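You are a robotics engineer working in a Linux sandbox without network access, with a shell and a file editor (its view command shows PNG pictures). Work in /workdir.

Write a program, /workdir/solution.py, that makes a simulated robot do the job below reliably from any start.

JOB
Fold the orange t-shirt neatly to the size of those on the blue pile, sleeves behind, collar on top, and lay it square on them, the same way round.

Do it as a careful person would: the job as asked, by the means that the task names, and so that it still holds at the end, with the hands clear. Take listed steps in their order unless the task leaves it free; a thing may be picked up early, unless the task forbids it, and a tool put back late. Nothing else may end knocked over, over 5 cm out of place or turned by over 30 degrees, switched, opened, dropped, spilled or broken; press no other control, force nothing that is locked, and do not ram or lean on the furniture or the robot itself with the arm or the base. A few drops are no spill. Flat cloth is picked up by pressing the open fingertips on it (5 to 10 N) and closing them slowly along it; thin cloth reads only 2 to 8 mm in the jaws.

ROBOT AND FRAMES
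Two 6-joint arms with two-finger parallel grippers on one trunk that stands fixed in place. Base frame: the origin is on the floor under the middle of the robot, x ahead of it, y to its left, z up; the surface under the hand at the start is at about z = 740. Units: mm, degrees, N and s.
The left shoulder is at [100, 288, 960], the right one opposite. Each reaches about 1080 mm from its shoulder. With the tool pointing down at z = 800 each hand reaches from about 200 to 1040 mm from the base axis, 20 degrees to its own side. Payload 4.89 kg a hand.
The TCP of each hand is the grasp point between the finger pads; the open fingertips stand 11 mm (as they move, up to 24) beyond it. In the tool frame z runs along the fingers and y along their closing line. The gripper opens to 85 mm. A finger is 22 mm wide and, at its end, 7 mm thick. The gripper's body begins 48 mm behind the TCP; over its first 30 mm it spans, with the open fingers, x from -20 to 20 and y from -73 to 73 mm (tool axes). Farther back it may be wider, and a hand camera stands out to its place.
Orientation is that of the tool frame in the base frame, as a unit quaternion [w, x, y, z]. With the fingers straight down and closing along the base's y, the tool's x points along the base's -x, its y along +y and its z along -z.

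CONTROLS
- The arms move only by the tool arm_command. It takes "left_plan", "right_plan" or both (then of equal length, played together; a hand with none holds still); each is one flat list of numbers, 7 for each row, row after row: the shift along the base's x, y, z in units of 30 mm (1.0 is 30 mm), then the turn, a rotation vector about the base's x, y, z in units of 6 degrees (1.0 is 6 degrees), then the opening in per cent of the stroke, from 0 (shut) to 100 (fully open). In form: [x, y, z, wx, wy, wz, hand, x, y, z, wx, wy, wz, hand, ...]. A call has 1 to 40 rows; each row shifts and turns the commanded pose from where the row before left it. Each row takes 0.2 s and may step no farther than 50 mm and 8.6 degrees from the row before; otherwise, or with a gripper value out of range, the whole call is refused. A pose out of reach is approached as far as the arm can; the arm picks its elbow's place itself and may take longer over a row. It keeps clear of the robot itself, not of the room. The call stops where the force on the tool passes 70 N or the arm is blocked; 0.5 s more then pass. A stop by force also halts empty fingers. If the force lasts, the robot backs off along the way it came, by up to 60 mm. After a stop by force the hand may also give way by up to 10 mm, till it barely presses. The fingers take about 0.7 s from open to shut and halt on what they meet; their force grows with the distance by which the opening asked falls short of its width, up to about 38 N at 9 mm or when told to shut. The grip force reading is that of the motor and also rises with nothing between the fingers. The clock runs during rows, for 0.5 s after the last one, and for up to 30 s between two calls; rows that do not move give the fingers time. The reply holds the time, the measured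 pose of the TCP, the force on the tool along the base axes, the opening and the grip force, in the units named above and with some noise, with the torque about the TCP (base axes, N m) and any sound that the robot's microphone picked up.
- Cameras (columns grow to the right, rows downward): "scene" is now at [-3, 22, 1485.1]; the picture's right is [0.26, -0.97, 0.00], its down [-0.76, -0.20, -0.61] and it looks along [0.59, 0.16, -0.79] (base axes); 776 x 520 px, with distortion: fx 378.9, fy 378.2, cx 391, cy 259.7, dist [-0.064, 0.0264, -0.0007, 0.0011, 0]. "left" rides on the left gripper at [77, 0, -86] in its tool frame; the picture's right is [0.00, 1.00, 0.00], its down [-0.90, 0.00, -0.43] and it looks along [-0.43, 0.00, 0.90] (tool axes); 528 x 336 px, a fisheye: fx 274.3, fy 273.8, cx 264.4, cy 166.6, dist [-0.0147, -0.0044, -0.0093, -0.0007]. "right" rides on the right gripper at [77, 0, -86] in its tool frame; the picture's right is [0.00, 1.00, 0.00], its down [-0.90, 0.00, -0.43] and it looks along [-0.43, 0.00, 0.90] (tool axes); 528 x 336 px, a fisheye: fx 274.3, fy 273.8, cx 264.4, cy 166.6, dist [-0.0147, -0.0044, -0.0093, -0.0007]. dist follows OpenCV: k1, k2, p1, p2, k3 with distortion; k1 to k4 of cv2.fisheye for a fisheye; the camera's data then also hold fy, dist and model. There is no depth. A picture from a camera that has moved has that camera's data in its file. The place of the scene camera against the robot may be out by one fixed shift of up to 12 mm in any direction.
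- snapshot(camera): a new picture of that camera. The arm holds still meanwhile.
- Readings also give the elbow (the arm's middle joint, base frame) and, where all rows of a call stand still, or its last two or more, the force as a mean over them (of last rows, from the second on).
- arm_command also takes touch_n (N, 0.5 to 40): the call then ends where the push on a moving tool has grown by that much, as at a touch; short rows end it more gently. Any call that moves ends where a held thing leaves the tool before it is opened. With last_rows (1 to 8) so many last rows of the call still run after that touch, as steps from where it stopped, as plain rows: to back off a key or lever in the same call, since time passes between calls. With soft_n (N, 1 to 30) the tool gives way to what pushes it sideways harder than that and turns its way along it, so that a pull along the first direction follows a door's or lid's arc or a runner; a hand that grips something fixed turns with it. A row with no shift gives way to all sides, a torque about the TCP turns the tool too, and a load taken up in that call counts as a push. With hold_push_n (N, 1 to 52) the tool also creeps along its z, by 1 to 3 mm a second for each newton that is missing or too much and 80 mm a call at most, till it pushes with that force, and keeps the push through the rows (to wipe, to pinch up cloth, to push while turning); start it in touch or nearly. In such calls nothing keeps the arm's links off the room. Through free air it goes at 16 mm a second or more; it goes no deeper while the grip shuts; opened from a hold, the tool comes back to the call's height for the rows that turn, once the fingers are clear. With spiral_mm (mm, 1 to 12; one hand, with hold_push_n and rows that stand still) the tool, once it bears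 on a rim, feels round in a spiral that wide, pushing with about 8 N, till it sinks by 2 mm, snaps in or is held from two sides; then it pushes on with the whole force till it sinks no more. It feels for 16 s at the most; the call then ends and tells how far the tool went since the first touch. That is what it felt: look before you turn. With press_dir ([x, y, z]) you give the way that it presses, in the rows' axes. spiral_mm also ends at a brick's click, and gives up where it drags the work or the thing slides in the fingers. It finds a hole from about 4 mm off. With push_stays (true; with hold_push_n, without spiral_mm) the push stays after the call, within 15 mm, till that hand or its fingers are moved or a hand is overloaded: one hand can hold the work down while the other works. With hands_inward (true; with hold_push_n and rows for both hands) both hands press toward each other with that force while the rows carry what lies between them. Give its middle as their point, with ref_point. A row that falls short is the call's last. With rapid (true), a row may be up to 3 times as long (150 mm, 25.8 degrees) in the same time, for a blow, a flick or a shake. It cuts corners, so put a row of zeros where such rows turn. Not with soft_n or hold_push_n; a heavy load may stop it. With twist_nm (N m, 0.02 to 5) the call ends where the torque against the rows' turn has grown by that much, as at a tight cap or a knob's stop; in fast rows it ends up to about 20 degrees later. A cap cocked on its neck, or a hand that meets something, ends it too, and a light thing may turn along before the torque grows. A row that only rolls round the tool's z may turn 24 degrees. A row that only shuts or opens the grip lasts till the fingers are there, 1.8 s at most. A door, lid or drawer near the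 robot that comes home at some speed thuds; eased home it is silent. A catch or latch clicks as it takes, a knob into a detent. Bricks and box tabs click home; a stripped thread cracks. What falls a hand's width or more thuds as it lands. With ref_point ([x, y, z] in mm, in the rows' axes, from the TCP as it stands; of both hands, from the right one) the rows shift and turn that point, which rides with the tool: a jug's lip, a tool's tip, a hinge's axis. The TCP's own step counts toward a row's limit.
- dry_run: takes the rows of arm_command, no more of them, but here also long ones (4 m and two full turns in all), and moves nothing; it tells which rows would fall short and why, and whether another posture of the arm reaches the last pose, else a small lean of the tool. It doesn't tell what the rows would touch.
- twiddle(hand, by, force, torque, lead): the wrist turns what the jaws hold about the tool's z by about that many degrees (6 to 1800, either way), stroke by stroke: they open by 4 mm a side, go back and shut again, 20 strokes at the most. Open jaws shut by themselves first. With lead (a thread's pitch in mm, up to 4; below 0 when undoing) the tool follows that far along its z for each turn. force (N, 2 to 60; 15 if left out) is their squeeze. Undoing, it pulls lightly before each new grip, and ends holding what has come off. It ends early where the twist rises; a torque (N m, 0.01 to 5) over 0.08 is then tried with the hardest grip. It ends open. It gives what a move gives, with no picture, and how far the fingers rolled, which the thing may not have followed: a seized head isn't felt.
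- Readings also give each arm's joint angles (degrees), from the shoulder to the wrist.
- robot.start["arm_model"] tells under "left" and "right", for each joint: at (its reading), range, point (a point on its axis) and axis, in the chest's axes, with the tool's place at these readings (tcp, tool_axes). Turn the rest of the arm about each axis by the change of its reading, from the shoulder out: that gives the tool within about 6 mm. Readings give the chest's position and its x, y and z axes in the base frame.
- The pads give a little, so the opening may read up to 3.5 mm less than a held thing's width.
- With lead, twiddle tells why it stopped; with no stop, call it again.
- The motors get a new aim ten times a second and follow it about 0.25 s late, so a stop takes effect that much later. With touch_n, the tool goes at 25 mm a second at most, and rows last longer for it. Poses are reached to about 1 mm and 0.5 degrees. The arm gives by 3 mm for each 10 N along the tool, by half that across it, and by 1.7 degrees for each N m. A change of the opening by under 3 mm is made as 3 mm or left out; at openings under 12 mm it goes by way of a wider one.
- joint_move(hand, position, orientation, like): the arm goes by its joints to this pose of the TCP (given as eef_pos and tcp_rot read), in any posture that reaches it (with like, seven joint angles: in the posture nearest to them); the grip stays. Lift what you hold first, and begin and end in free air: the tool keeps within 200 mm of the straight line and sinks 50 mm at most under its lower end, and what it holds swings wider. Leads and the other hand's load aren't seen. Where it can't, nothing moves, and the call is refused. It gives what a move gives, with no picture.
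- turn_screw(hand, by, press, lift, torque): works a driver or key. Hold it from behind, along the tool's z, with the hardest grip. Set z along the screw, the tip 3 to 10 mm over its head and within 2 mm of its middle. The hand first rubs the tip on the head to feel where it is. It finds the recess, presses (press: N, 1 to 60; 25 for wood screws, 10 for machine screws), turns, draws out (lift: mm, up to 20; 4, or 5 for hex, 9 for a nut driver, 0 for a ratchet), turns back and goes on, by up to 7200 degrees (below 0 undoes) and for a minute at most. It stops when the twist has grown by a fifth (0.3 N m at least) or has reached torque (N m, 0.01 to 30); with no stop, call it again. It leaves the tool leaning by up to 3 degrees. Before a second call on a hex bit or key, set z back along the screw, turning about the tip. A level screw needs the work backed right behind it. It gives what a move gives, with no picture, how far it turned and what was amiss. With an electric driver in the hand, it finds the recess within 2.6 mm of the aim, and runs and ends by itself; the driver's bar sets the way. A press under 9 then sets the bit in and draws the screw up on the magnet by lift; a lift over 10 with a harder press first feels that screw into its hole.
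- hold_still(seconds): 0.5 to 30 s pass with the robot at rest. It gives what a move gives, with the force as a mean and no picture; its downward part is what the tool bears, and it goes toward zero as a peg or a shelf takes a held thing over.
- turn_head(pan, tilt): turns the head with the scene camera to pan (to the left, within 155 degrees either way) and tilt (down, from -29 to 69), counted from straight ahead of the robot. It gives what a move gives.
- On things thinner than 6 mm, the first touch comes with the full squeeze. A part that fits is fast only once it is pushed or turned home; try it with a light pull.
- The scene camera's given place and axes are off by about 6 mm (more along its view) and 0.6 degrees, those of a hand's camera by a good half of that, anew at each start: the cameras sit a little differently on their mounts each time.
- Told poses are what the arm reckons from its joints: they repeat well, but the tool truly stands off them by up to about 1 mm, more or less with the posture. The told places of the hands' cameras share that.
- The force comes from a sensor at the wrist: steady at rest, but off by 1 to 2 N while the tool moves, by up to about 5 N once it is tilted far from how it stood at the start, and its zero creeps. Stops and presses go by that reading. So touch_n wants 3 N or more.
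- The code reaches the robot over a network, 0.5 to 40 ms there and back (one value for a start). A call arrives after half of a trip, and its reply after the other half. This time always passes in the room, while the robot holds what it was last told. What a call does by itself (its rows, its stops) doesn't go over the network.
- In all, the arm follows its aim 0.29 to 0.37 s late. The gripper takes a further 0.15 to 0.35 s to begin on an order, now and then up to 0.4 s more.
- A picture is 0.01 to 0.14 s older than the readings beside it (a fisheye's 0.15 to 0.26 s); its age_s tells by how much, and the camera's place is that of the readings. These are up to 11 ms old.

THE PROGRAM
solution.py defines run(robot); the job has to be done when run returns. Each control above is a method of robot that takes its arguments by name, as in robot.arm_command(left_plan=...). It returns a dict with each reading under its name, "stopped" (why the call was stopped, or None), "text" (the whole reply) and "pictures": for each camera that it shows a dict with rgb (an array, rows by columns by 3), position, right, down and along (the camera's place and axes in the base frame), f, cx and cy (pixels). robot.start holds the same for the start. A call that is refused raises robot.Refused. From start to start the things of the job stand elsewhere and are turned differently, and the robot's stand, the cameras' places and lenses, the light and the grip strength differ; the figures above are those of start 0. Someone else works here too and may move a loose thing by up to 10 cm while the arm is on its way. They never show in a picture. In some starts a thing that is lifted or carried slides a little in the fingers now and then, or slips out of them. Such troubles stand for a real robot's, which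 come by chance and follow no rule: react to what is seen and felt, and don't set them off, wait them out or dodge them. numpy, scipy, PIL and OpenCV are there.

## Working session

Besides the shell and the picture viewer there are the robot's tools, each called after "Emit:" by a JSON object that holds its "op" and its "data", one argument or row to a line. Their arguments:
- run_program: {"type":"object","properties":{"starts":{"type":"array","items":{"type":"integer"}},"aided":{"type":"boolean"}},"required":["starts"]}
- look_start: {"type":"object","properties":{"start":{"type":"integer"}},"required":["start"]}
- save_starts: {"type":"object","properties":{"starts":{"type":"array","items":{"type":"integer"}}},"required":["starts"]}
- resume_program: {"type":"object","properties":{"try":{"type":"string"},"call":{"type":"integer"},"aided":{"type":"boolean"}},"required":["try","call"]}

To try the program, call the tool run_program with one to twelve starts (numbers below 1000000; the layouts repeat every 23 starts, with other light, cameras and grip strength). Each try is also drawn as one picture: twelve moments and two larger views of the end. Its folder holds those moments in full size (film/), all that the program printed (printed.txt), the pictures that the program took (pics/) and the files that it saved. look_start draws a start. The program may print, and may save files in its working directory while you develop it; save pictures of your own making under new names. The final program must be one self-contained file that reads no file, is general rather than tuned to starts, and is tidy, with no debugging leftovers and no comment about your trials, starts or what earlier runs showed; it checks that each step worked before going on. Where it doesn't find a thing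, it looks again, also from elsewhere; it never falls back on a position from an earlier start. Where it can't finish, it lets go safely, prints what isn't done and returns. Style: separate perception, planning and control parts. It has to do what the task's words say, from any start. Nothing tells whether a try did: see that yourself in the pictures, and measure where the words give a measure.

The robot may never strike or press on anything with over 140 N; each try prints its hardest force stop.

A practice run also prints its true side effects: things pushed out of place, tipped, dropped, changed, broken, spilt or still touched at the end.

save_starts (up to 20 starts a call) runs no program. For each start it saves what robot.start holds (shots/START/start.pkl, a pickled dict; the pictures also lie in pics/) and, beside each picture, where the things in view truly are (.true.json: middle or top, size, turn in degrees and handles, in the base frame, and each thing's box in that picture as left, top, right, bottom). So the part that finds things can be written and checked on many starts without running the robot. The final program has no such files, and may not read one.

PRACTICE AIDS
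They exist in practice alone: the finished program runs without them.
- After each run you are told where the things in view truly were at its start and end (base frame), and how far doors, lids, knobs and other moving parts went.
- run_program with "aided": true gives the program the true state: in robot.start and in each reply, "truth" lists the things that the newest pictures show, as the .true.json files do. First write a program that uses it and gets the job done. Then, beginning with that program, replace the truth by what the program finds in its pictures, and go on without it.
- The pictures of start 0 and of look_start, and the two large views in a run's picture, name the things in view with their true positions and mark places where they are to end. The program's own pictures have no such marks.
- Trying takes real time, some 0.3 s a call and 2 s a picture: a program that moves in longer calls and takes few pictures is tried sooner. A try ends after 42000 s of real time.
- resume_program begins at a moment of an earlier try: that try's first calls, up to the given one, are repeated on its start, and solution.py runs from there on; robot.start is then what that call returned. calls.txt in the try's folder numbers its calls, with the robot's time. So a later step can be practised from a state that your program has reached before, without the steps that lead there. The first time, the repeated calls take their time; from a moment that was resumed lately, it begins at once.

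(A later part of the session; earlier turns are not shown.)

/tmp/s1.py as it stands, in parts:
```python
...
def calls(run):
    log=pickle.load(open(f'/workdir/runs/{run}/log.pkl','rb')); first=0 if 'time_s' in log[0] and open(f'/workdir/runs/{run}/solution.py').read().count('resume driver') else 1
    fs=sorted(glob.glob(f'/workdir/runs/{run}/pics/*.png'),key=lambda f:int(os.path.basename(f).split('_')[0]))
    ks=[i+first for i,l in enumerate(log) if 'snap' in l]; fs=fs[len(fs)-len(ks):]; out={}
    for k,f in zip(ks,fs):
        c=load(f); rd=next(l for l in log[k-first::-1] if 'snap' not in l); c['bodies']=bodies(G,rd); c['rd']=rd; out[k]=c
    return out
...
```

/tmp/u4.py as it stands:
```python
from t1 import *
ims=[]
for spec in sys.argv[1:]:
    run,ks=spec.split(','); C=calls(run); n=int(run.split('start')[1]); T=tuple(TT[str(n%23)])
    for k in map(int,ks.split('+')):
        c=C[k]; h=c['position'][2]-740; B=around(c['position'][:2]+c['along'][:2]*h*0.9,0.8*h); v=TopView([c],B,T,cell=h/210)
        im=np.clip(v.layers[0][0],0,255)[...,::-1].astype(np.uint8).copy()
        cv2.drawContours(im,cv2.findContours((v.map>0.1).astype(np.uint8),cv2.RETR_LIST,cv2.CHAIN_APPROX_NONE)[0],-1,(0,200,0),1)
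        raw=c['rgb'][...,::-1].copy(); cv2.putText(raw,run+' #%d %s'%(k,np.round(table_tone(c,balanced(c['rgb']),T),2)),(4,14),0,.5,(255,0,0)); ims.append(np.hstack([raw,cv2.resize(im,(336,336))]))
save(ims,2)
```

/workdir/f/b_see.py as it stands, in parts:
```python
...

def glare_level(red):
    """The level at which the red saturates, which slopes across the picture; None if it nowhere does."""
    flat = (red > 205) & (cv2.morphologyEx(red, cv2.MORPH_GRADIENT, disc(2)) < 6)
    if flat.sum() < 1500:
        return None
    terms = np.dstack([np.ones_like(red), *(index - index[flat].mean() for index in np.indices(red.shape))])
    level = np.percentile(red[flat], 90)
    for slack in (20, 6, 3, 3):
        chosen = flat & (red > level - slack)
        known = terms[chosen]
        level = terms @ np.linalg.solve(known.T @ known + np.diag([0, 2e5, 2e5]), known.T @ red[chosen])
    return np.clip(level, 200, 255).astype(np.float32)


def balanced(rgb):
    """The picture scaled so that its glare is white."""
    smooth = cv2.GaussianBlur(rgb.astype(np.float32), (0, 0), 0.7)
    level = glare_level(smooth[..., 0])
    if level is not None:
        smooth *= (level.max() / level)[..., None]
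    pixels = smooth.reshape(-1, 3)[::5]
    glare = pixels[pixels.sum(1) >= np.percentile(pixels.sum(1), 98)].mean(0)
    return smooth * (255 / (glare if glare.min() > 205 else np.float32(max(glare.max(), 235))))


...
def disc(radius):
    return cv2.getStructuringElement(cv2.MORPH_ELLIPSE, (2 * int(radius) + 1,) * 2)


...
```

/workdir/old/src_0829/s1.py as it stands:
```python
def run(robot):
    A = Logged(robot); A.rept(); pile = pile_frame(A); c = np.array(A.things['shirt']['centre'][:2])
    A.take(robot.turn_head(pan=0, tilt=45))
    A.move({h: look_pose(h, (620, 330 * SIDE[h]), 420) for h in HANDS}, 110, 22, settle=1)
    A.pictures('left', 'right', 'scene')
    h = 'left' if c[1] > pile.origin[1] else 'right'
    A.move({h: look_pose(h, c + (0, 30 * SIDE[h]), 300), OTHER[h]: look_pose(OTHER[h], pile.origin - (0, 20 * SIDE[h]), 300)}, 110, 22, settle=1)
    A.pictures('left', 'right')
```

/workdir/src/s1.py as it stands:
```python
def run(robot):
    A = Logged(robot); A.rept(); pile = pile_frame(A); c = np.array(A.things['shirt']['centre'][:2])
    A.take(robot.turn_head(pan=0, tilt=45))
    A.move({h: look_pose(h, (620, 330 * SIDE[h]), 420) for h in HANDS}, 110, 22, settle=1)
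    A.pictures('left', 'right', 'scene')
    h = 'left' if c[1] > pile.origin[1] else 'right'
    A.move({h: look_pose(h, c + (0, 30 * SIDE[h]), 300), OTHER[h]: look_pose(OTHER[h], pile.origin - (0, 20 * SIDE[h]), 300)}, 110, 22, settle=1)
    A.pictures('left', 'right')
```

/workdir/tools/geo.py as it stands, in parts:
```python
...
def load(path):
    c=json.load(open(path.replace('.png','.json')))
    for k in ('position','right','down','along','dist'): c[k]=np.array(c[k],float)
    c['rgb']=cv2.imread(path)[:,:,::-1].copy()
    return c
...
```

View /workdir/view/b.png

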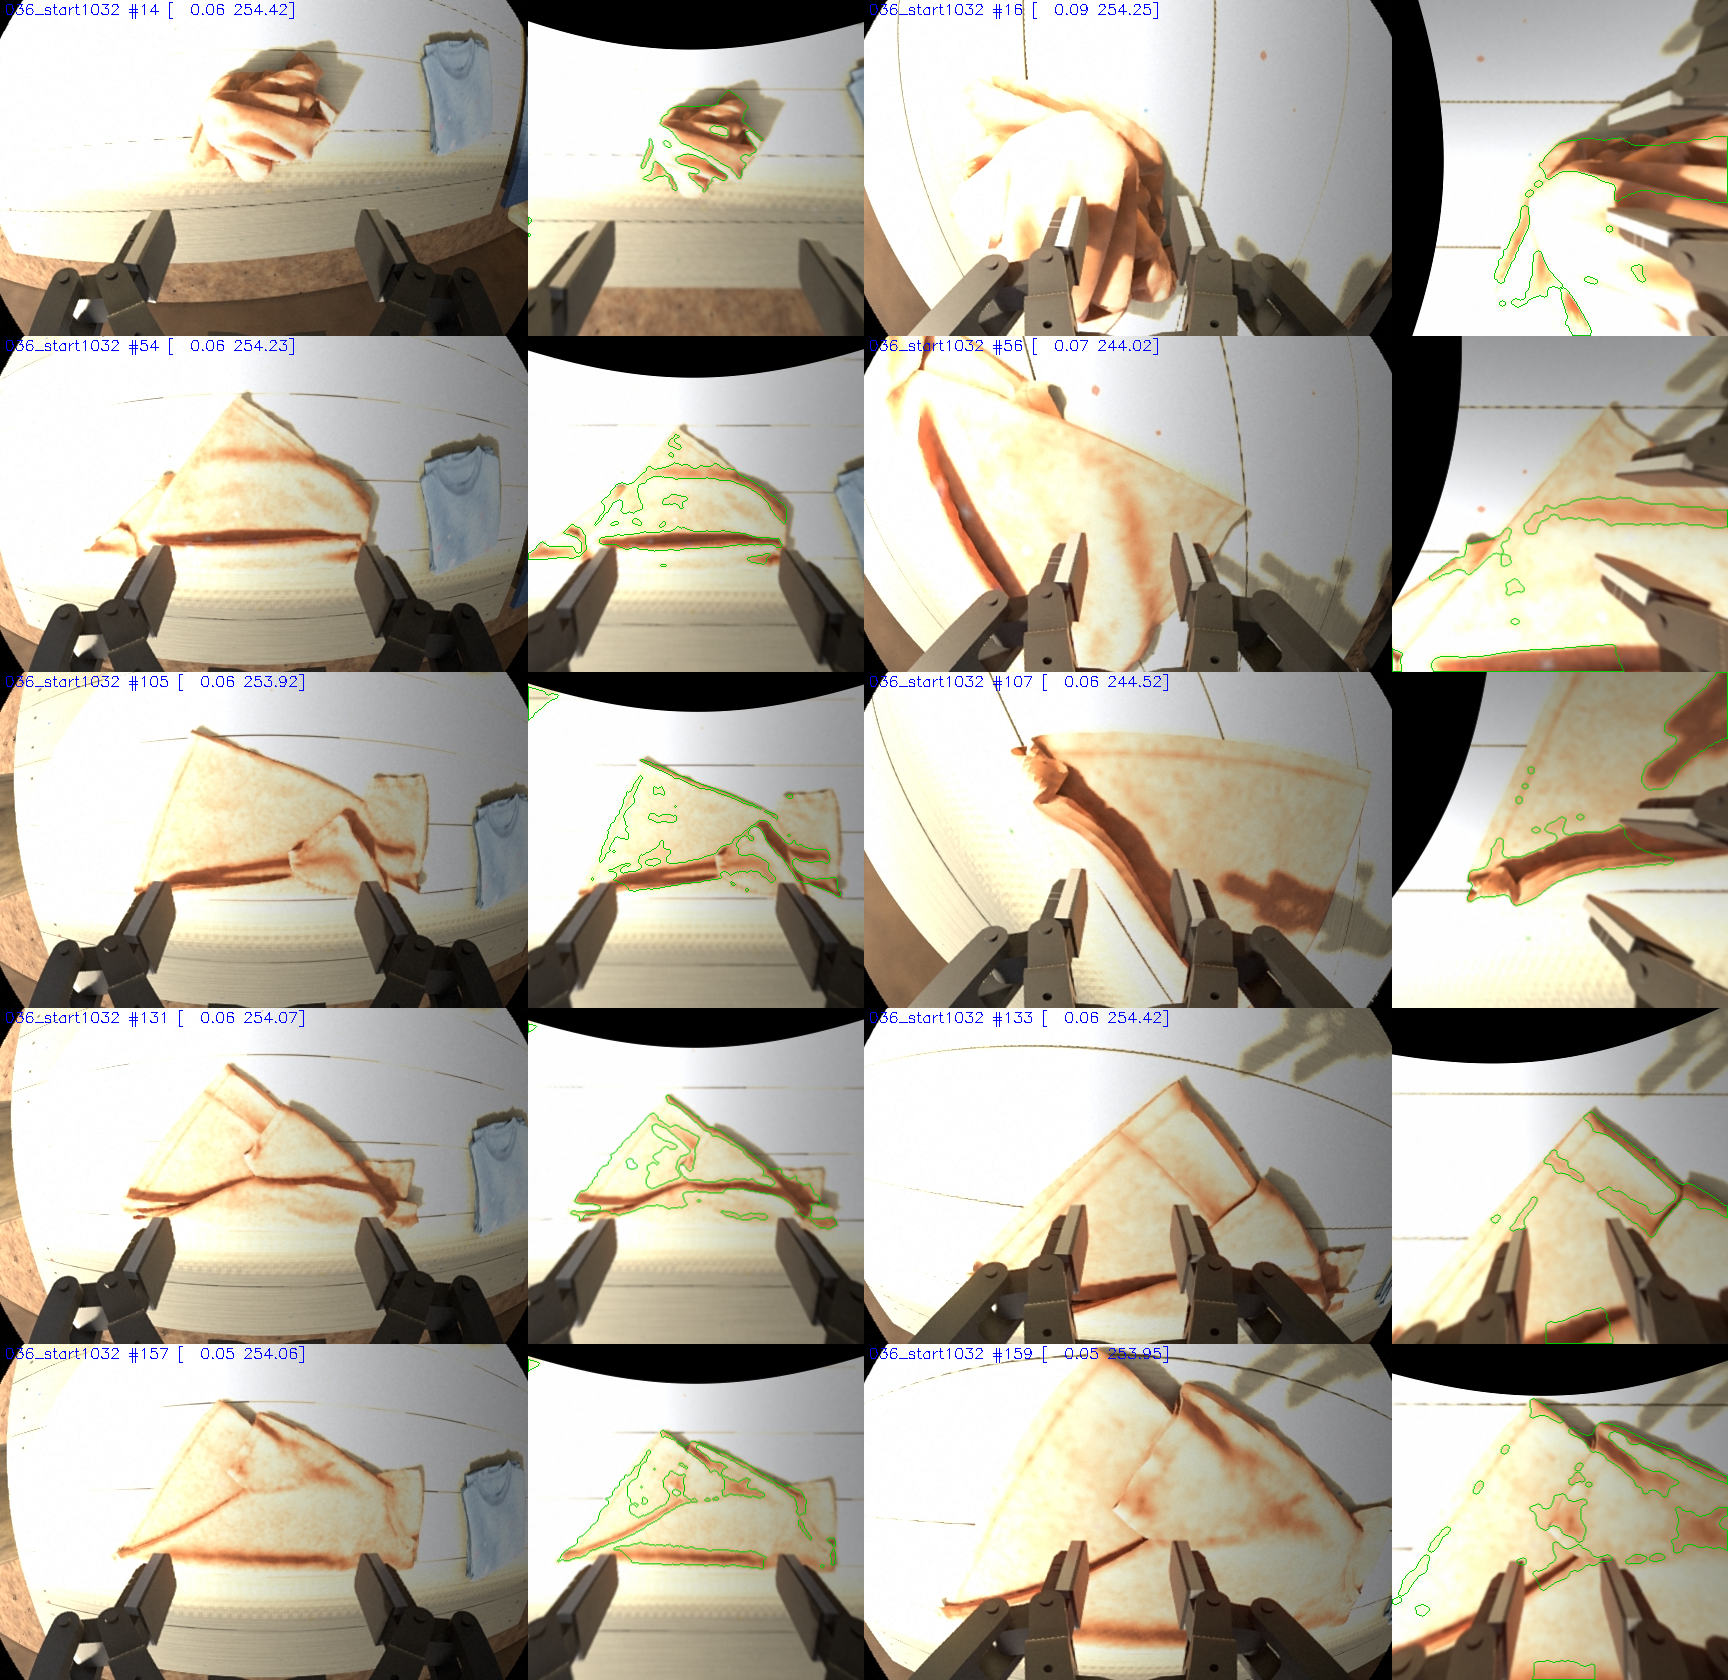

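View /workdir/view/a.png

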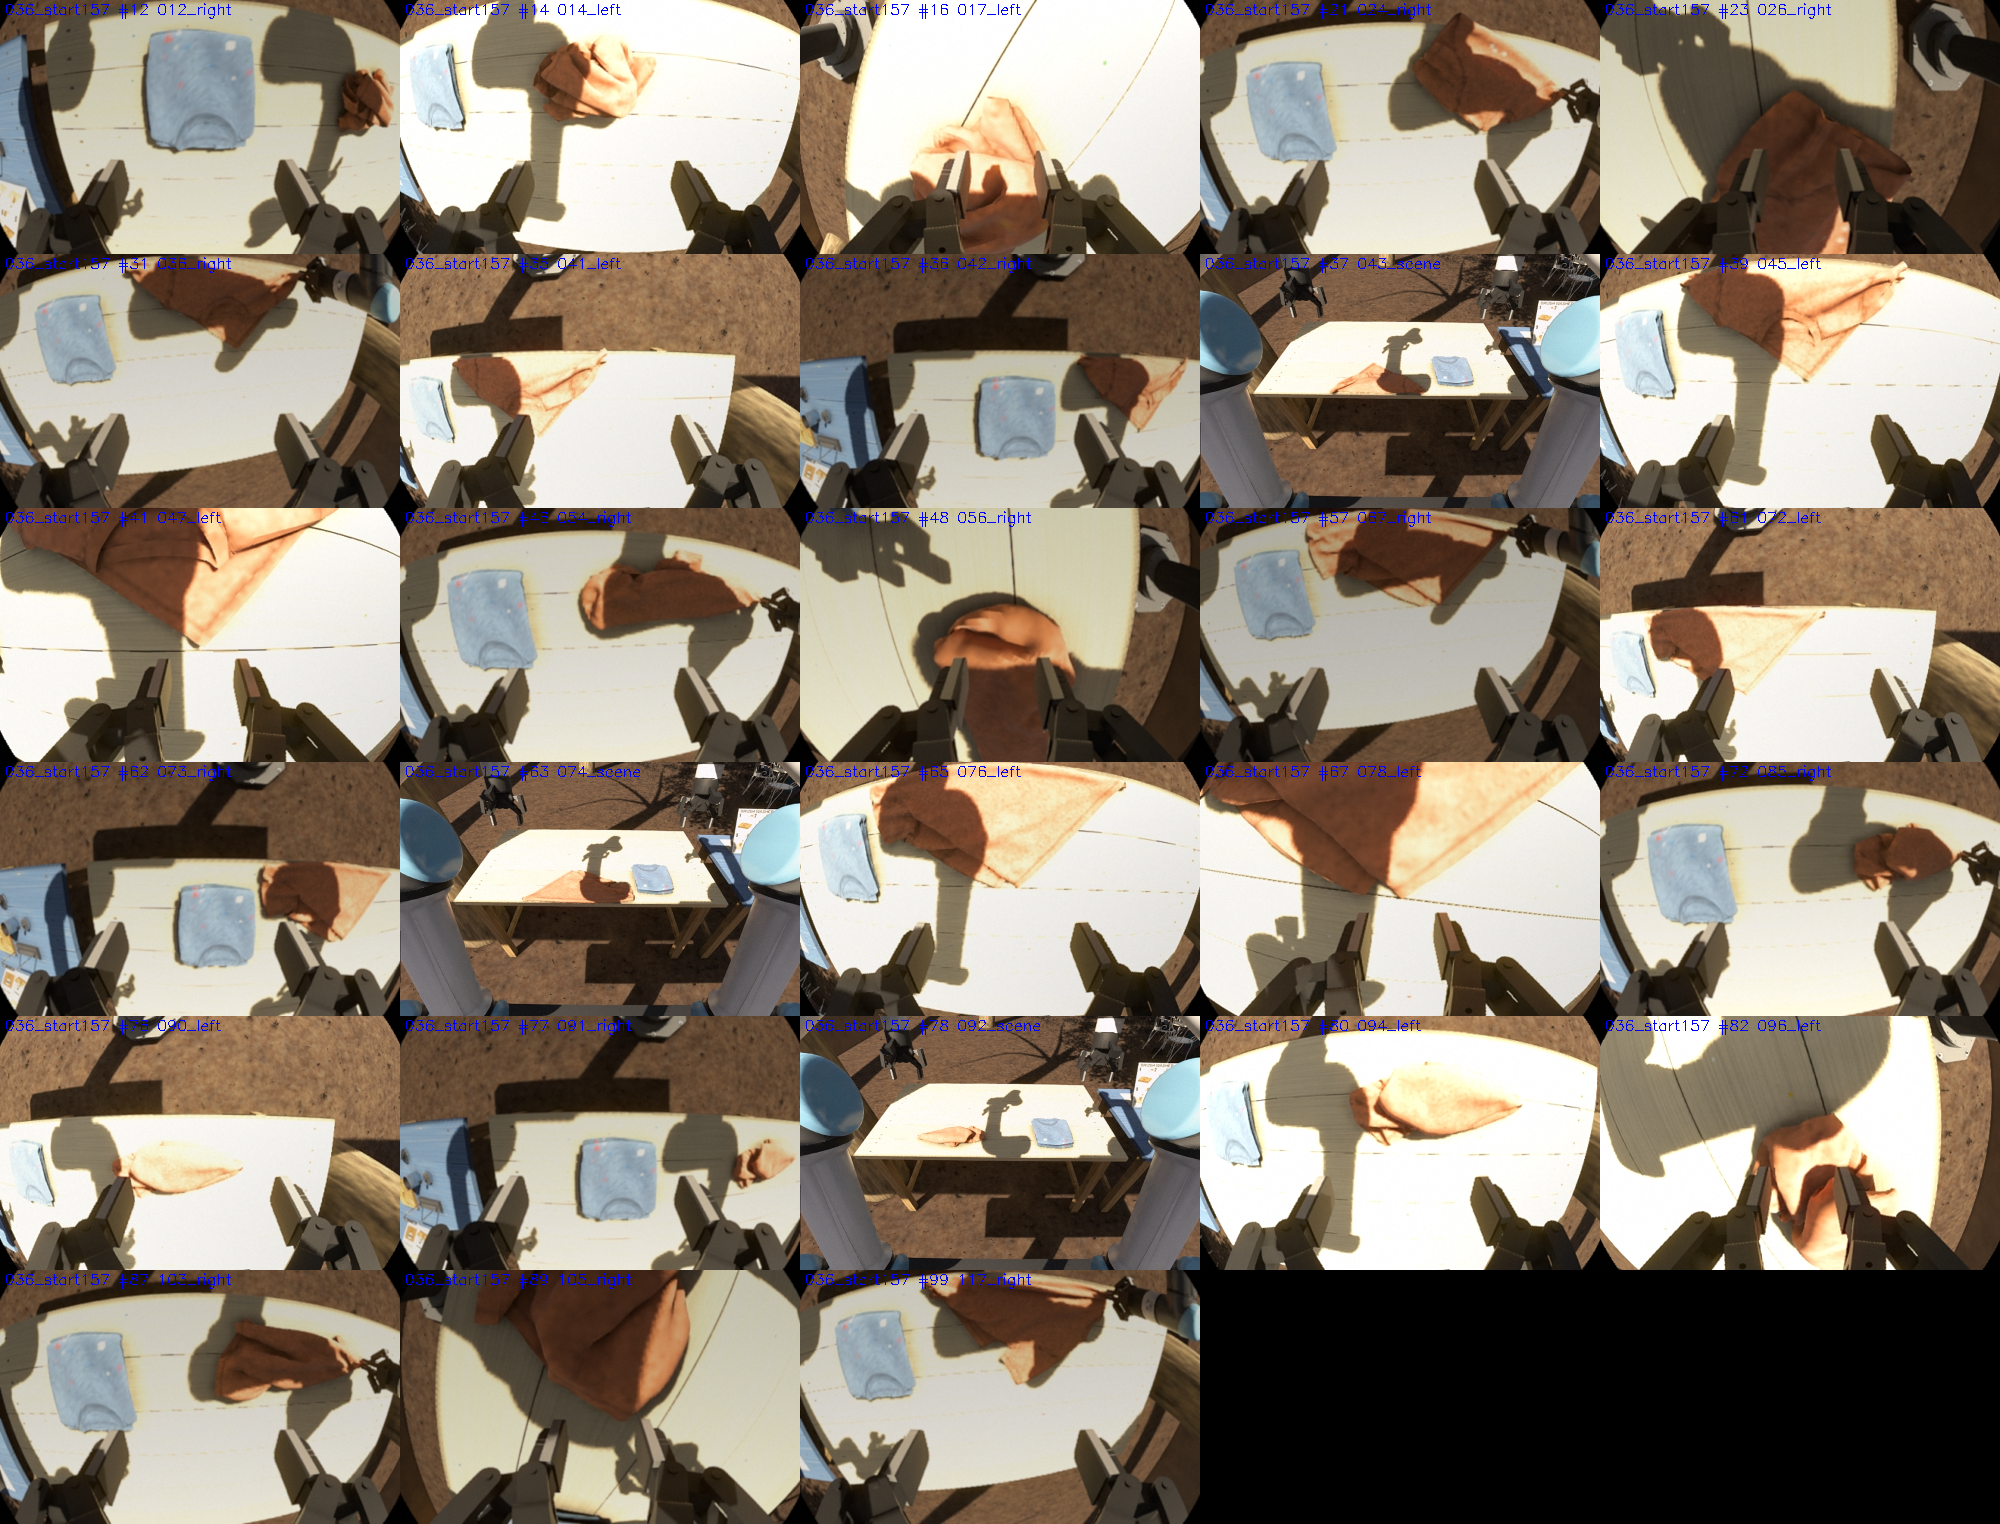

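```bash
cd /tmp; cat t1.py | head -30; cat > w1.py <<'E'
from t1 import *
C=calls('036_start1032')
for k in (54,105,131,157,133):
    im=C[k]['rgb'].astype(int)
    for row in (20,60):
        print(k,row,[tuple(im[row-2:row+3,x-2:x+3].reshape(-1,3).mean(0).round().astype(int).tolist()) for x in range(60,500,40)])
mx=np.max([cv2.GaussianBlur(c['rgb'],(0,0),1.5) for k,c in C.items() if k in (14,16,26,29,31,51,54,56,77,80,82,102,105,107,128,131,133,154,157,159,169,172,174)],0)
print(mx[20:336:40,10:528:40,1])
cv2.imwrite('/workdir/view/a.png',mx[...,::-1])
E
python3 w1.py
```

```text
from s1 import *
import json
TT=json.load(open('/workdir/tools/tables.json')); TT['21']=[252,1058,-708,708]
def all_surveys():
    out={}
    for n,p in surveys(G).items(): out['013_start%d'%n]=p[:3]
    for d in sorted(glob.glob('/workdir/runs/0*')):
        run=os.path.basename(d)
        if not os.path.exists(d+'/debug.txt') or not os.path.exists(d+'/log.pkl'): continue
        if 'survey/look' not in ''.join(open(d+'/debug.txt').readlines()[:3]): continue
        C=calls(run); ks=sorted(C)[:3]; out[run]=[C[k] for k in ks]
    return out
if __name__=='__main__':
    S=all_surveys()
    for run,pics in S.items():
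        n=int(run.split('start')[1]); t=find_table(pics); T=TT[str(n%23)]
        print(run,T,np.round(np.array(t)-T),[np.round(table_tone(c,balanced(c['rgb']),AHEAD),2).tolist() for c in pics],[np.round(float(table_tone(c,balanced(c['rgb']),T)[0]),2) for c in pics])
54 20 [(255, 255, 254), (255, 255, 255), (255, 254, 254), (255, 255, 255), (255, 255, 255), (240, 241, 244), (218, 219, 222), (199, 200, 202), (179, 181, 182), (162, 163, 165), (147, 148, 149)]
54 60 [(255, 254, 254), (255, 255, 254), (254, 254, 254), (255, 255, 245), (254, 254, 252), (241, 241, 238), (207, 206, 202), (172, 170, 165), (181, 182, 182), (162, 163, 165), (147, 148, 149)]
105 20 [(248, 245, 210), (254, 254, 254), (255, 254, 254), (254, 254, 254), (254, 255, 255), (233, 235, 237), (211, 212, 215), (191, 193, 194), (174, 175, 177), (157, 158, 160), (141, 142, 140)]
105 60 [(255, 255, 232), (255, 254, 254), (255, 255, 255), (254, 254, 255), (252, 250, 240), (221, 221, 218), (210, 210, 210), (192, 193, 195), (174, 175, 177), (158, 159, 161), (142, 143, 144)]
131 20 [(255, 255, 248), (255, 255, 255), (254, 255, 255), (255, 255, 255), (255, 254, 255), (245, 246, 249), (222, 224, 226), (202, 204, 206), (184, 185, 187), (166, 167, 169), (150, 151, 152)]
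131 60 [(255, 254, 254), (252, 251, 247), (254, 254, 254), (255, 255, 254), (255, 254, 250), (244, 246, 248), (222, 224, 226), (202, 203, 205), (183, 185, 186), (166, 165, 160), (150, 151, 153)]
157 20 [(251, 251, 225), (255, 255, 255), (255, 255, 255), (254, 254, 254), (254, 254, 255), (232, 233, 236), (211, 213, 214), (192, 193, 195), (173, 175, 177), (156, 158, 159), (141, 142, 143)]
157 60 [(254, 254, 254), (255, 255, 255), (254, 254, 254), (243, 240, 232), (252, 205, 150), (232, 230, 226), (208, 206, 199), (191, 192, 189), (174, 175, 176), (158, 159, 160), (142, 143, 145)]
133 20 [(254, 254, 254), (255, 255, 255), (255, 255, 255), (254, 254, 254), (254, 254, 254), (234, 235, 237), (213, 214, 217), (193, 194, 196), (174, 176, 177), (141, 132, 107), (122, 113, 92)]
133 60 [(255, 254, 255), (255, 255, 255), (254, 255, 254), (255, 255, 255), (255, 255, 255), (235, 236, 238), (213, 214, 216), (193, 194, 194), (142, 130, 104), (158, 159, 160), (136, 131, 110)]
[[154 255 255 255 255 255 255 249 226 205 187 170 152]
 [255 255 255 255 255 255 255 249 225 206 186 168 153]
 [255 255 255 255 255 255 255 248 226 205 185 169 152]
 [255 255 255 255 255 255 255 238 224 204 185 167 152]
 [255 255 255 255 255 255 254 236 223 202 184 167 151]
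 [255 255 255 255 255 255 253 232 207 201 183 163 149]
 [255 255 255 165 196 255 250 226 205 100  68 163 146]
 [140 255 206 198 212 245 250 219 149 126  63  51 128]]
```

```bash
cd /tmp; grep -l "/tmp/D/" *.py; cat $(grep -l "pickle.dump.*/tmp/D" *.py) | head -60
```

```text
v1.py
v2.py
v3.py
v5.py
v6.py
"""labelled pictures: (name, camera name, camera, table, table mask, cloth mask) on a 4 mm grid"""
from t1 import *
from multiprocessing import Pool
def things(T):
    T=(T['things'] if isinstance(T,dict) else T) or []
    return next((t for t in T if 'orange' in t['name']),None),[t for t in T if 'folded' in t['name']]
def hull_mask(c,pts3,grow,shape):
    P=np.array(pts3,float); ring=np.array([[np.cos(a),np.sin(a),0] for a in np.linspace(0,6.28,13)])*grow
    px=project(c,(P[:,None]+ring).reshape(-1,3))[0]; 
    Q=(P[:,None]+ring).reshape(-1,3); k=(c['position'][2]-742)/np.maximum(c['position'][2]-Q[:,2],25); xy=c['position'][:2]+(Q[:,:2]-c['position'][:2])*k[:,None]
    return xy
def label(c,T,sh,pile,inner):
    B=T; xy=plane(B,4,2)[...,:2]; bad=np.zeros(xy.shape[:2],np.uint8); cl=bad.copy()
    cell=lambda p:((np.asarray(p)-(B[0],B[2]))/4)[:,::-1].round().astype(np.int32)
    pts=np.array(sh['corners']+sh['own_corners']+[sh['neck']],float); top=pts.copy(); top[:,2]=sh['top_z']
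    cv2.fillConvexPoly(bad,cv2.convexHull(cell(hull_mask(c,np.vstack([pts,top]),45 if sh['top_z']>820 and sh['top_z']<835 else 70,None))),1)
    if sh['top_z']>835: return None
    pp=np.array([[*pile['centre'][:2],z] for z in (740,790)]); cv2.fillConvexPoly(bad,cv2.convexHull(cell(hull_mask(c,pp,185,None))),1)
    if inner is not None: cv2.fillConvexPoly(cl,cv2.convexHull(cell(inner)),1)
    return (bad==0)&inside(T,xy,25),cl>0
def heap(c,sh):
    if sh['top_z']!=828: return None
    return hull_mask(c,[[*sh['centre'][:2],775]],55,None)
def one(d):
    out=[]
    if 'shots' in d:
        n=int(os.path.basename(d)); T=tuple(TT[str(n%23)]); s=start_pics(G,n); sh,pl=things(json.load(open(d+'/pics/000_scene.true.json')))
        pl=pl or things(json.load(open(f'/workdir/shots/{n%23}/pics/000_scene.true.json')))[1]
        if not pl or sh is None: return out
        for cam,c in s['pictures'].items(): out.append(('shot%d'%n,0,cam,c,T,*label(c,T,sh,pl[0],heap(c,sh))))
        return out
    run=os.path.basename(d); n=int(run.split('start')[1]); T=tuple(TT[str(n%23)])
    if not os.path.exists(d+'/log.pkl') or not os.path.exists(d+'/debug.txt'): return out
    txt=open(d+'/debug.txt').read()
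    if 'resume driver' in open(d+'/solution.py').read(): return out
    log=pickle.load(open(d+'/log.pkl','rb')); C=calls(run); sh=None; pile=[t for cam in ('scene','left','right') for t in things(json.load(open(f'/workdir/shots/{n%23}/pics/000_{cam}.true.json')))[1]][0]; inner={}
    last=0; step=''
    for l in txt.split('\n'):
        if l[:1]=='#': last=int(l.split()[0][1:]); step=l.split()[1]
        m=re.match(r'\s+(find_skirt|find_halved) \(F\(([-\d.]+),([-\d.]+),([-\d.]+)\),([\d.]+)',l)
        if m:
            f=Frame(tuple(map(float,m.groups()[1:3])),float(m.group(4)))
            if m.group(1)=='find_halved' and float(m.group(5))>.45: box_=(45,225)
            elif m.group(1)=='find_skirt' and float(m.group(5))>(.5 if 'hem' in step else .62): box_=(220,450)
            else: continue
            for k in (last+1,last+2): inner[k]=f.place([(a,b) for a in box_ for b in (-150,150)])
    for k,c in C.items():
        e=log[k-1]; s,pl=things(e.get('truth'))
        if pl: pile=pl[0]
        if s is None: continue
        L=label(c,T,s,pile,inner.get(k,heap(c,s)))
        if L: out.append((run,k,e['snap'],{a:b for a,b in c.items() if a!='rd'},T,*L))
    return out
def store(d):
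    o=one(d)
    if o: pickle.dump(o,open('/tmp/D/'+o[0][0]+'.pkl','wb'))
    return len(o),sum(x[-1].any() for x in o)
if __name__=='__main__':
    os.makedirs('/tmp/D',exist_ok=True)
    ds=sorted(glob.glob('/workdir/shots/*'))+sorted(glob.glob('/workdir/runs/02[2-9]*')+glob.glob('/workdir/runs/03*'))
```

```bash
cd /tmp; cat > w2.py <<'E'
import sys; sys.argv=sys.argv[:1]
from v1 import *
if __name__=='__main__':
    with Pool(2) as p: print(p.map(store,sorted(glob.glob('/workdir/runs/036*'))))
E
python3 w2.py; cat > w3.py <<'E'
from t1 import *
from multiprocessing import Pool
def steep(red):
    """best slope of the plateau, its count and the count of the best gentle slope"""
    r=red[4::8,4::8]; flat=(cv2.morphologyEx(red,cv2.MORPH_GRADIENT,disc(2))<6)[4::8,4::8]&(r>110)
    if flat.sum()<30: return (0,0,0,0)
    xy=(np.argwhere(flat)-np.array(r.shape)/2)/(r.shape[1]/2); L=np.log(r[flat])
    S=np.array([(a,b) for a in np.arange(-.9,.91,.05) for b in np.arange(-.9,.91,.05)])
    P=S@xy.T; top=np.percentile(L-P,97,axis=1)[:,None]
    n=(np.abs(L-np.minimum(top+P,np.log(255)))<0.015).sum(1); i=n.argmax(); gentle=np.linalg.norm(S,axis=1)<0.21
    return (*S[i].round(2),n[i],n[gentle].max())
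def one(f):
    return [(name,k,cm,*steep(cv2.GaussianBlur(c['rgb'][...,0].astype(np.float32),(0,0),.7))) for name,k,cm,c,T,tab,cl in pickle.load(open(f,'rb'))]
if __name__=='__main__':
    cv2.setNumThreads(1)
    with Pool(2) as p: R=[x for r in p.map(one,sorted(glob.glob('/tmp/D/*.pkl')),2) for x in r]
    pickle.dump(R,open('/tmp/w3.pkl','wb')); print(len(R))
    for r in R:
        if r[5]>1.2*r[6] and r[5]-r[6]>40: print(r[0],r[1],r[2],*[float(x) for x in r[3:]])
E
time python3 w3.py
```

```text
[(29, np.int64(13)), (64, np.int64(8)), (29, np.int64(13)), (28, np.int64(14)), (28, np.int64(14)), (29, np.int64(14)), (29, np.int64(13)), (29, np.int64(14)), (29, np.int64(14)), (59, np.int64(14)), (63, np.int64(17)), (66, np.int64(18))]
2347
029_start45 41 left 0.4 0.1 79.0 34.0
030_start28 18 right 0.15 -0.5 129.0 75.0
030_start28 43 right 0.6 0.05 87.0 9.0
030_start41 41 left 0.3 0.05 177.0 131.0
030_start41 83 left 0.45 0.05 138.0 93.0
030_start42 50 left 0.2 -0.2 206.0 160.0
031_start128 108 left -0.15 -0.25 219.0 163.0
034_start1032 4 right 0.0 -0.65 743.0 216.0
034_start1032 17 right 0.0 -0.65 961.0 717.0
034_start1032 19 right 0.0 -0.65 708.0 579.0
034_start1032 21 right 0.0 -0.65 839.0 591.0
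034_start1032 23 right 0.0 -0.65 987.0 731.0
034_start1032 25 right 0.0 -0.65 1050.0 841.0
036_start1032 4 right 0.0 -0.65 744.0 218.0
036_start1032 9 right 0.0 -0.65 937.0 416.0
036_start1032 14 right 0.0 -0.65 1096.0 816.0
036_start1032 16 right -0.05 -0.65 1583.0 996.0
036_start1032 26 right -0.05 -0.65 725.0 285.0
036_start1032 29 right -0.05 -0.65 1147.0 586.0
036_start1032 31 right -0.05 -0.65 1333.0 789.0
036_start1032 51 right 0.0 -0.65 891.0 400.0
036_start1032 54 right 0.0 -0.65 1357.0 881.0
036_start1032 56 right -0.05 -0.65 1480.0 807.0
036_start1032 77 right 0.0 -0.65 648.0 167.0
036_start1032 80 right -0.05 -0.65 1270.0 778.0
036_start1032 82 right -0.05 -0.65 1612.0 969.0
036_start1032 102 right 0.0 -0.65 764.0 319.0
036_start1032 105 right 0.0 -0.65 1205.0 740.0
036_start1032 107 right -0.05 -0.65 1318.0 714.0
036_start1032 128 right 0.0 -0.65 812.0 349.0
036_start1032 131 right 0.0 -0.65 1286.0 819.0
036_start1032 133 right -0.05 -0.65 1505.0 913.0
036_start1032 154 right 0.0 -0.65 729.0 281.0
036_start1032 157 right 0.0 -0.65 1305.0 771.0
036_start1032 159 right -0.05 -0.65 1503.0 918.0
036_start1032 169 right -0.05 -0.65 746.0 285.0
036_start1032 172 right -0.05 -0.65 1296.0 748.0
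036_start1032 174 right -0.05 -0.65 1420.0 797.0
036_start140 16 left 0.4 0.1 256.0 205.0
036_start159 111 left 0.6 0.05 70.0 24.0
036_start16 82 right -0.05 0.5 163.0 113.0
036_start16 216 right 0.0 0.5 168.0 109.0
shot1032 0 right -0.05 -0.65 1104.0 589.0
shot12 0 left 0.8 0.15 380.0 315.0
real	0m51.955s
user	1m37.665s
sys	0m4.356s
```

```bash
cd /workdir; rm -rf /workdir/x/g1; mkdir -p x/g1; cp f/*.py x/g1/; python3 - <<'E'
p='x/g1/b_see.py'; s=open(p).read()
a=s.index('def glare_level'); b=s.index('def balanced')
s=s[:a]+'''def glare_level(red):
    """The level at which the red saturates, which slopes across the picture; None if it nowhere does."""
    flat = (red > 110) & (cv2.morphologyEx(red, cv2.MORPH_GRADIENT, disc(2)) < 6)
    if np.sum(flat & (red > 205)) < 1500:
        return None
    places = (2 * np.dstack(np.indices(red.shape)) - red.shape) / red.shape[1]
    where, shade, slope = places[flat][::41], np.log(red[flat][::41]), np.zeros(2)
    for step, count in ((0.06, 16), (0.012, 4)):
        slopes = slope + step * np.array(list(product(range(-count, count + 1), repeat=2)))
        rises = slopes @ where.T
        tops = np.percentile(shade - rises, 95, axis=1)
        fits = np.exp(-((shade - np.minimum(tops[:, None] + rises, np.log(255))) / 0.015) ** 2).sum(1)
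        best = np.argmax(fits - 250 * np.linalg.norm(slopes, axis=1))
        slope = slopes[best]
    return np.minimum(np.exp(tops[best] + places @ slope), 255).astype(np.float32)


'''+s[b:]
open(p,'w').write(s)
E
cd /tmp; time python3 v6.py a f; time python3 v6.py b x/g1
```

```text
a FP cm2: >5: 47 >15: 25 >50: 10 | table vote -0.842, >-.7: 84 | FN mean 0.0221 >10%: 37 >25%: 14 cloth map 0.963
  FP [('036_start1032', 105, 194), ('034_start1032', 17, 187), ('034_start1032', 23, 162), ('036_start1032', 157, 112), ('031_start130', 39, 109), ('036_start1032', 29, 99), ('028_start33', 9, 85), ('shot1032', 0, 74), ('036_start1032', 51, 63), ('036_start1032', 80, 58), ('036_start1032', 172, 48), ('036_start1032', 131, 42), ('036_start1032', 9, 41), ('036_start1032', 14, 39)]
  FN [('027_start59', 55, 0.72), ('026_start65', 3, 0.66), ('shot1', 0, 0.62), ('036_start1032', 9, 0.59), ('034_start1032', 4, 0.55), ('036_start1032', 4, 0.54), ('031_start128', 88, 0.49), ('shot22', 0, 0.44), ('shot1024', 0, 0.42), ('shot19', 0, 0.37), ('036_start157', 8, 0.32), ('036_start140', 3, 0.29), ('034_start1032', 25, 0.27), ('036_start140', 8, 0.26)]
b FP cm2: >5: 38 >15: 19 >50: 8 | table vote -0.841, >-.7: 83 | FN mean 0.0202 >10%: 36 >25%: 11 cloth map 0.967
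  FP [('031_start130', 39, 98), ('034_start1032', 17, 97), ('028_start33', 9, 85), ('034_start1032', 23, 79), ('036_start1032', 105, 76), ('shot1032', 0, 70), ('036_start1032', 51, 65), ('036_start1032', 29, 50), ('036_start1032', 9, 40), ('036_start1032', 157, 36), ('036_start1032', 102, 35), ('036_start1009', 9, 34), ('036_start1032', 128, 29), ('036_start1032', 26, 23)]
  FN [('027_start59', 55, 0.72), ('026_start65', 3, 0.65), ('shot1', 0, 0.62), ('031_start128', 88, 0.49), ('shot22', 0, 0.44), ('shot1024', 0, 0.42), ('shot19', 0, 0.37), ('036_start157', 8, 0.32), ('036_start140', 3, 0.29), ('036_start140', 8, 0.26), ('036_start1032', 9, 0.26), ('034_start22', 3, 0.24), ('036_start125', 16, 0.22), ('027_start59', 3, 0.21)]
real	0m37.393s
user	1m10.387s
sys	0m3.160s

real	2m14.239s
user	4m16.940s
sys	0m7.470s
```

```bash
cd /workdir; cp x/g1/b_see.py f/b_see.py; cd /tmp; python3 u4.py 036_start1032,14+16+54+56+105+107+131+133+157+159
```

```text
(no output)
```

View /workdir/view/a.png

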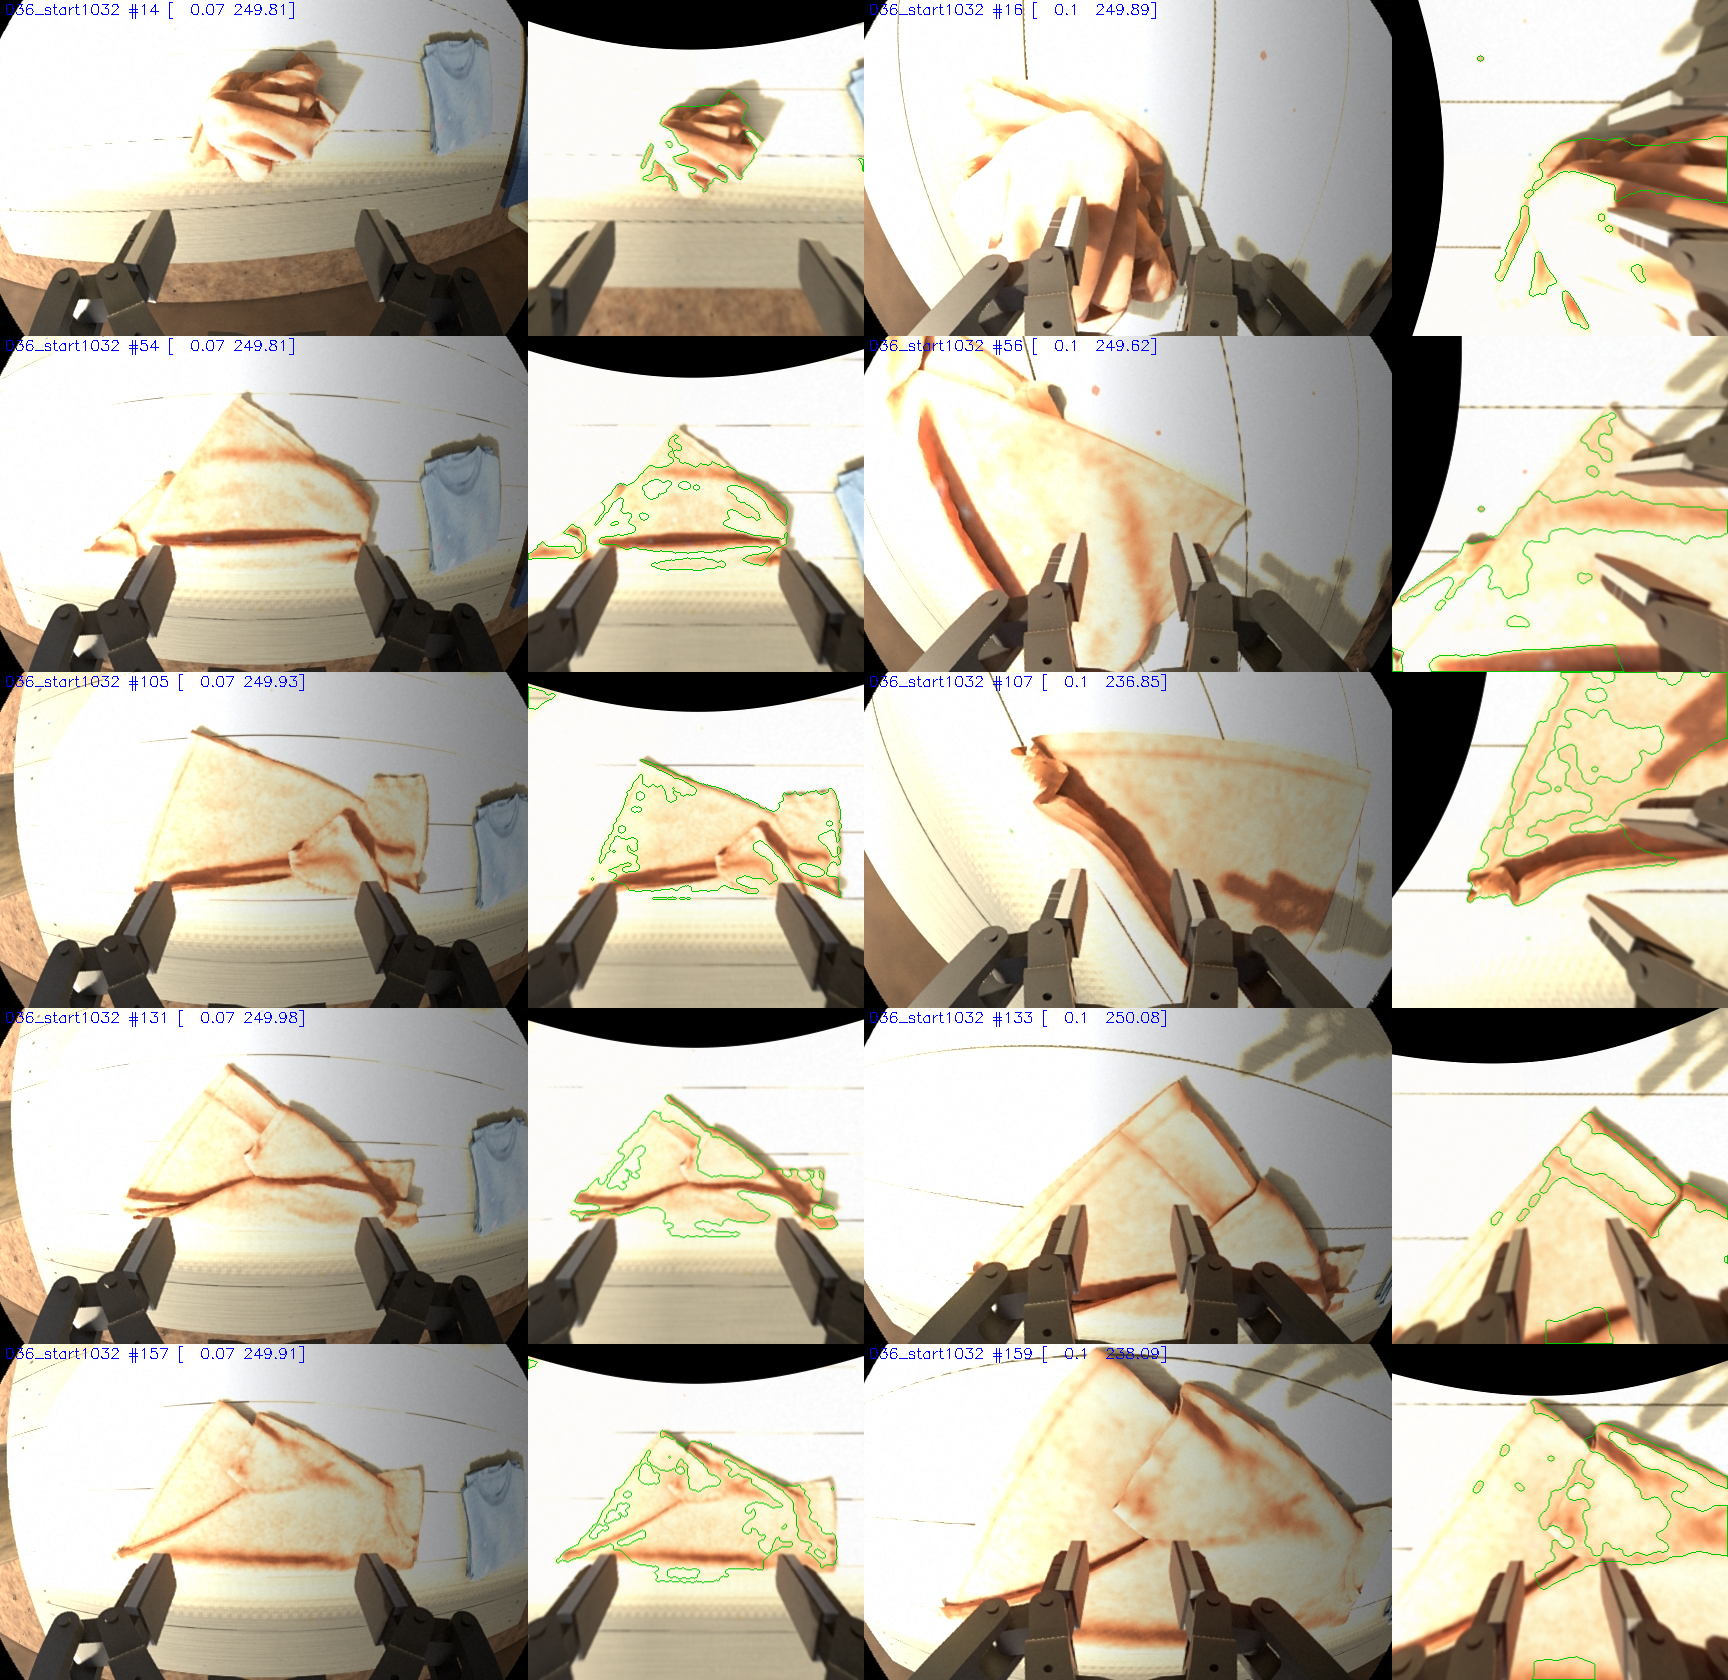

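```bash
cd /workdir; sed -i 's|        smooth \*= (level.max() / level)\[..., None\]|        smooth = np.minimum(smooth * (level.max() / level)[..., None], 255)|' f/b_see.py; grep -n "level.max" f/b_see.py; cd /tmp; python3 u4.py 036_start1032,14+16+54+56+105+107+131+133+157+159; python3 v6.py c f
```

```text
73:        smooth = np.minimum(smooth * (level.max() / level)[..., None], 255)
c FP cm2: >5: 47 >15: 24 >50: 11 | table vote -0.838, >-.7: 111 | FN mean 0.0188 >10%: 33 >25%: 9 cloth map 0.970
  FP [('036_start1032', 105, 201), ('034_start1032', 17, 187), ('034_start1032', 23, 163), ('036_start1032', 29, 147), ('036_start1032', 157, 112), ('031_start130', 39, 111), ('028_start33', 9, 85), ('shot1032', 0, 76), ('036_start1032', 80, 67), ('036_start1032', 51, 62), ('036_start1032', 172, 53), ('036_start1032', 131, 42), ('036_start1032', 9, 41), ('036_start1032', 14, 39)]
  FN [('026_start65', 3, 0.74), ('shot1', 0, 0.62), ('031_start128', 88, 0.49), ('shot22', 0, 0.44), ('shot1024', 0, 0.42), ('shot19', 0, 0.37), ('036_start157', 8, 0.32), ('036_start140', 3, 0.29), ('036_start140', 8, 0.26), ('034_start22', 3, 0.24), ('036_start125', 16, 0.22), ('027_start59', 55, 0.19), ('027_start59', 37, 0.19), ('shot1012', 0, 0.19)]
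```

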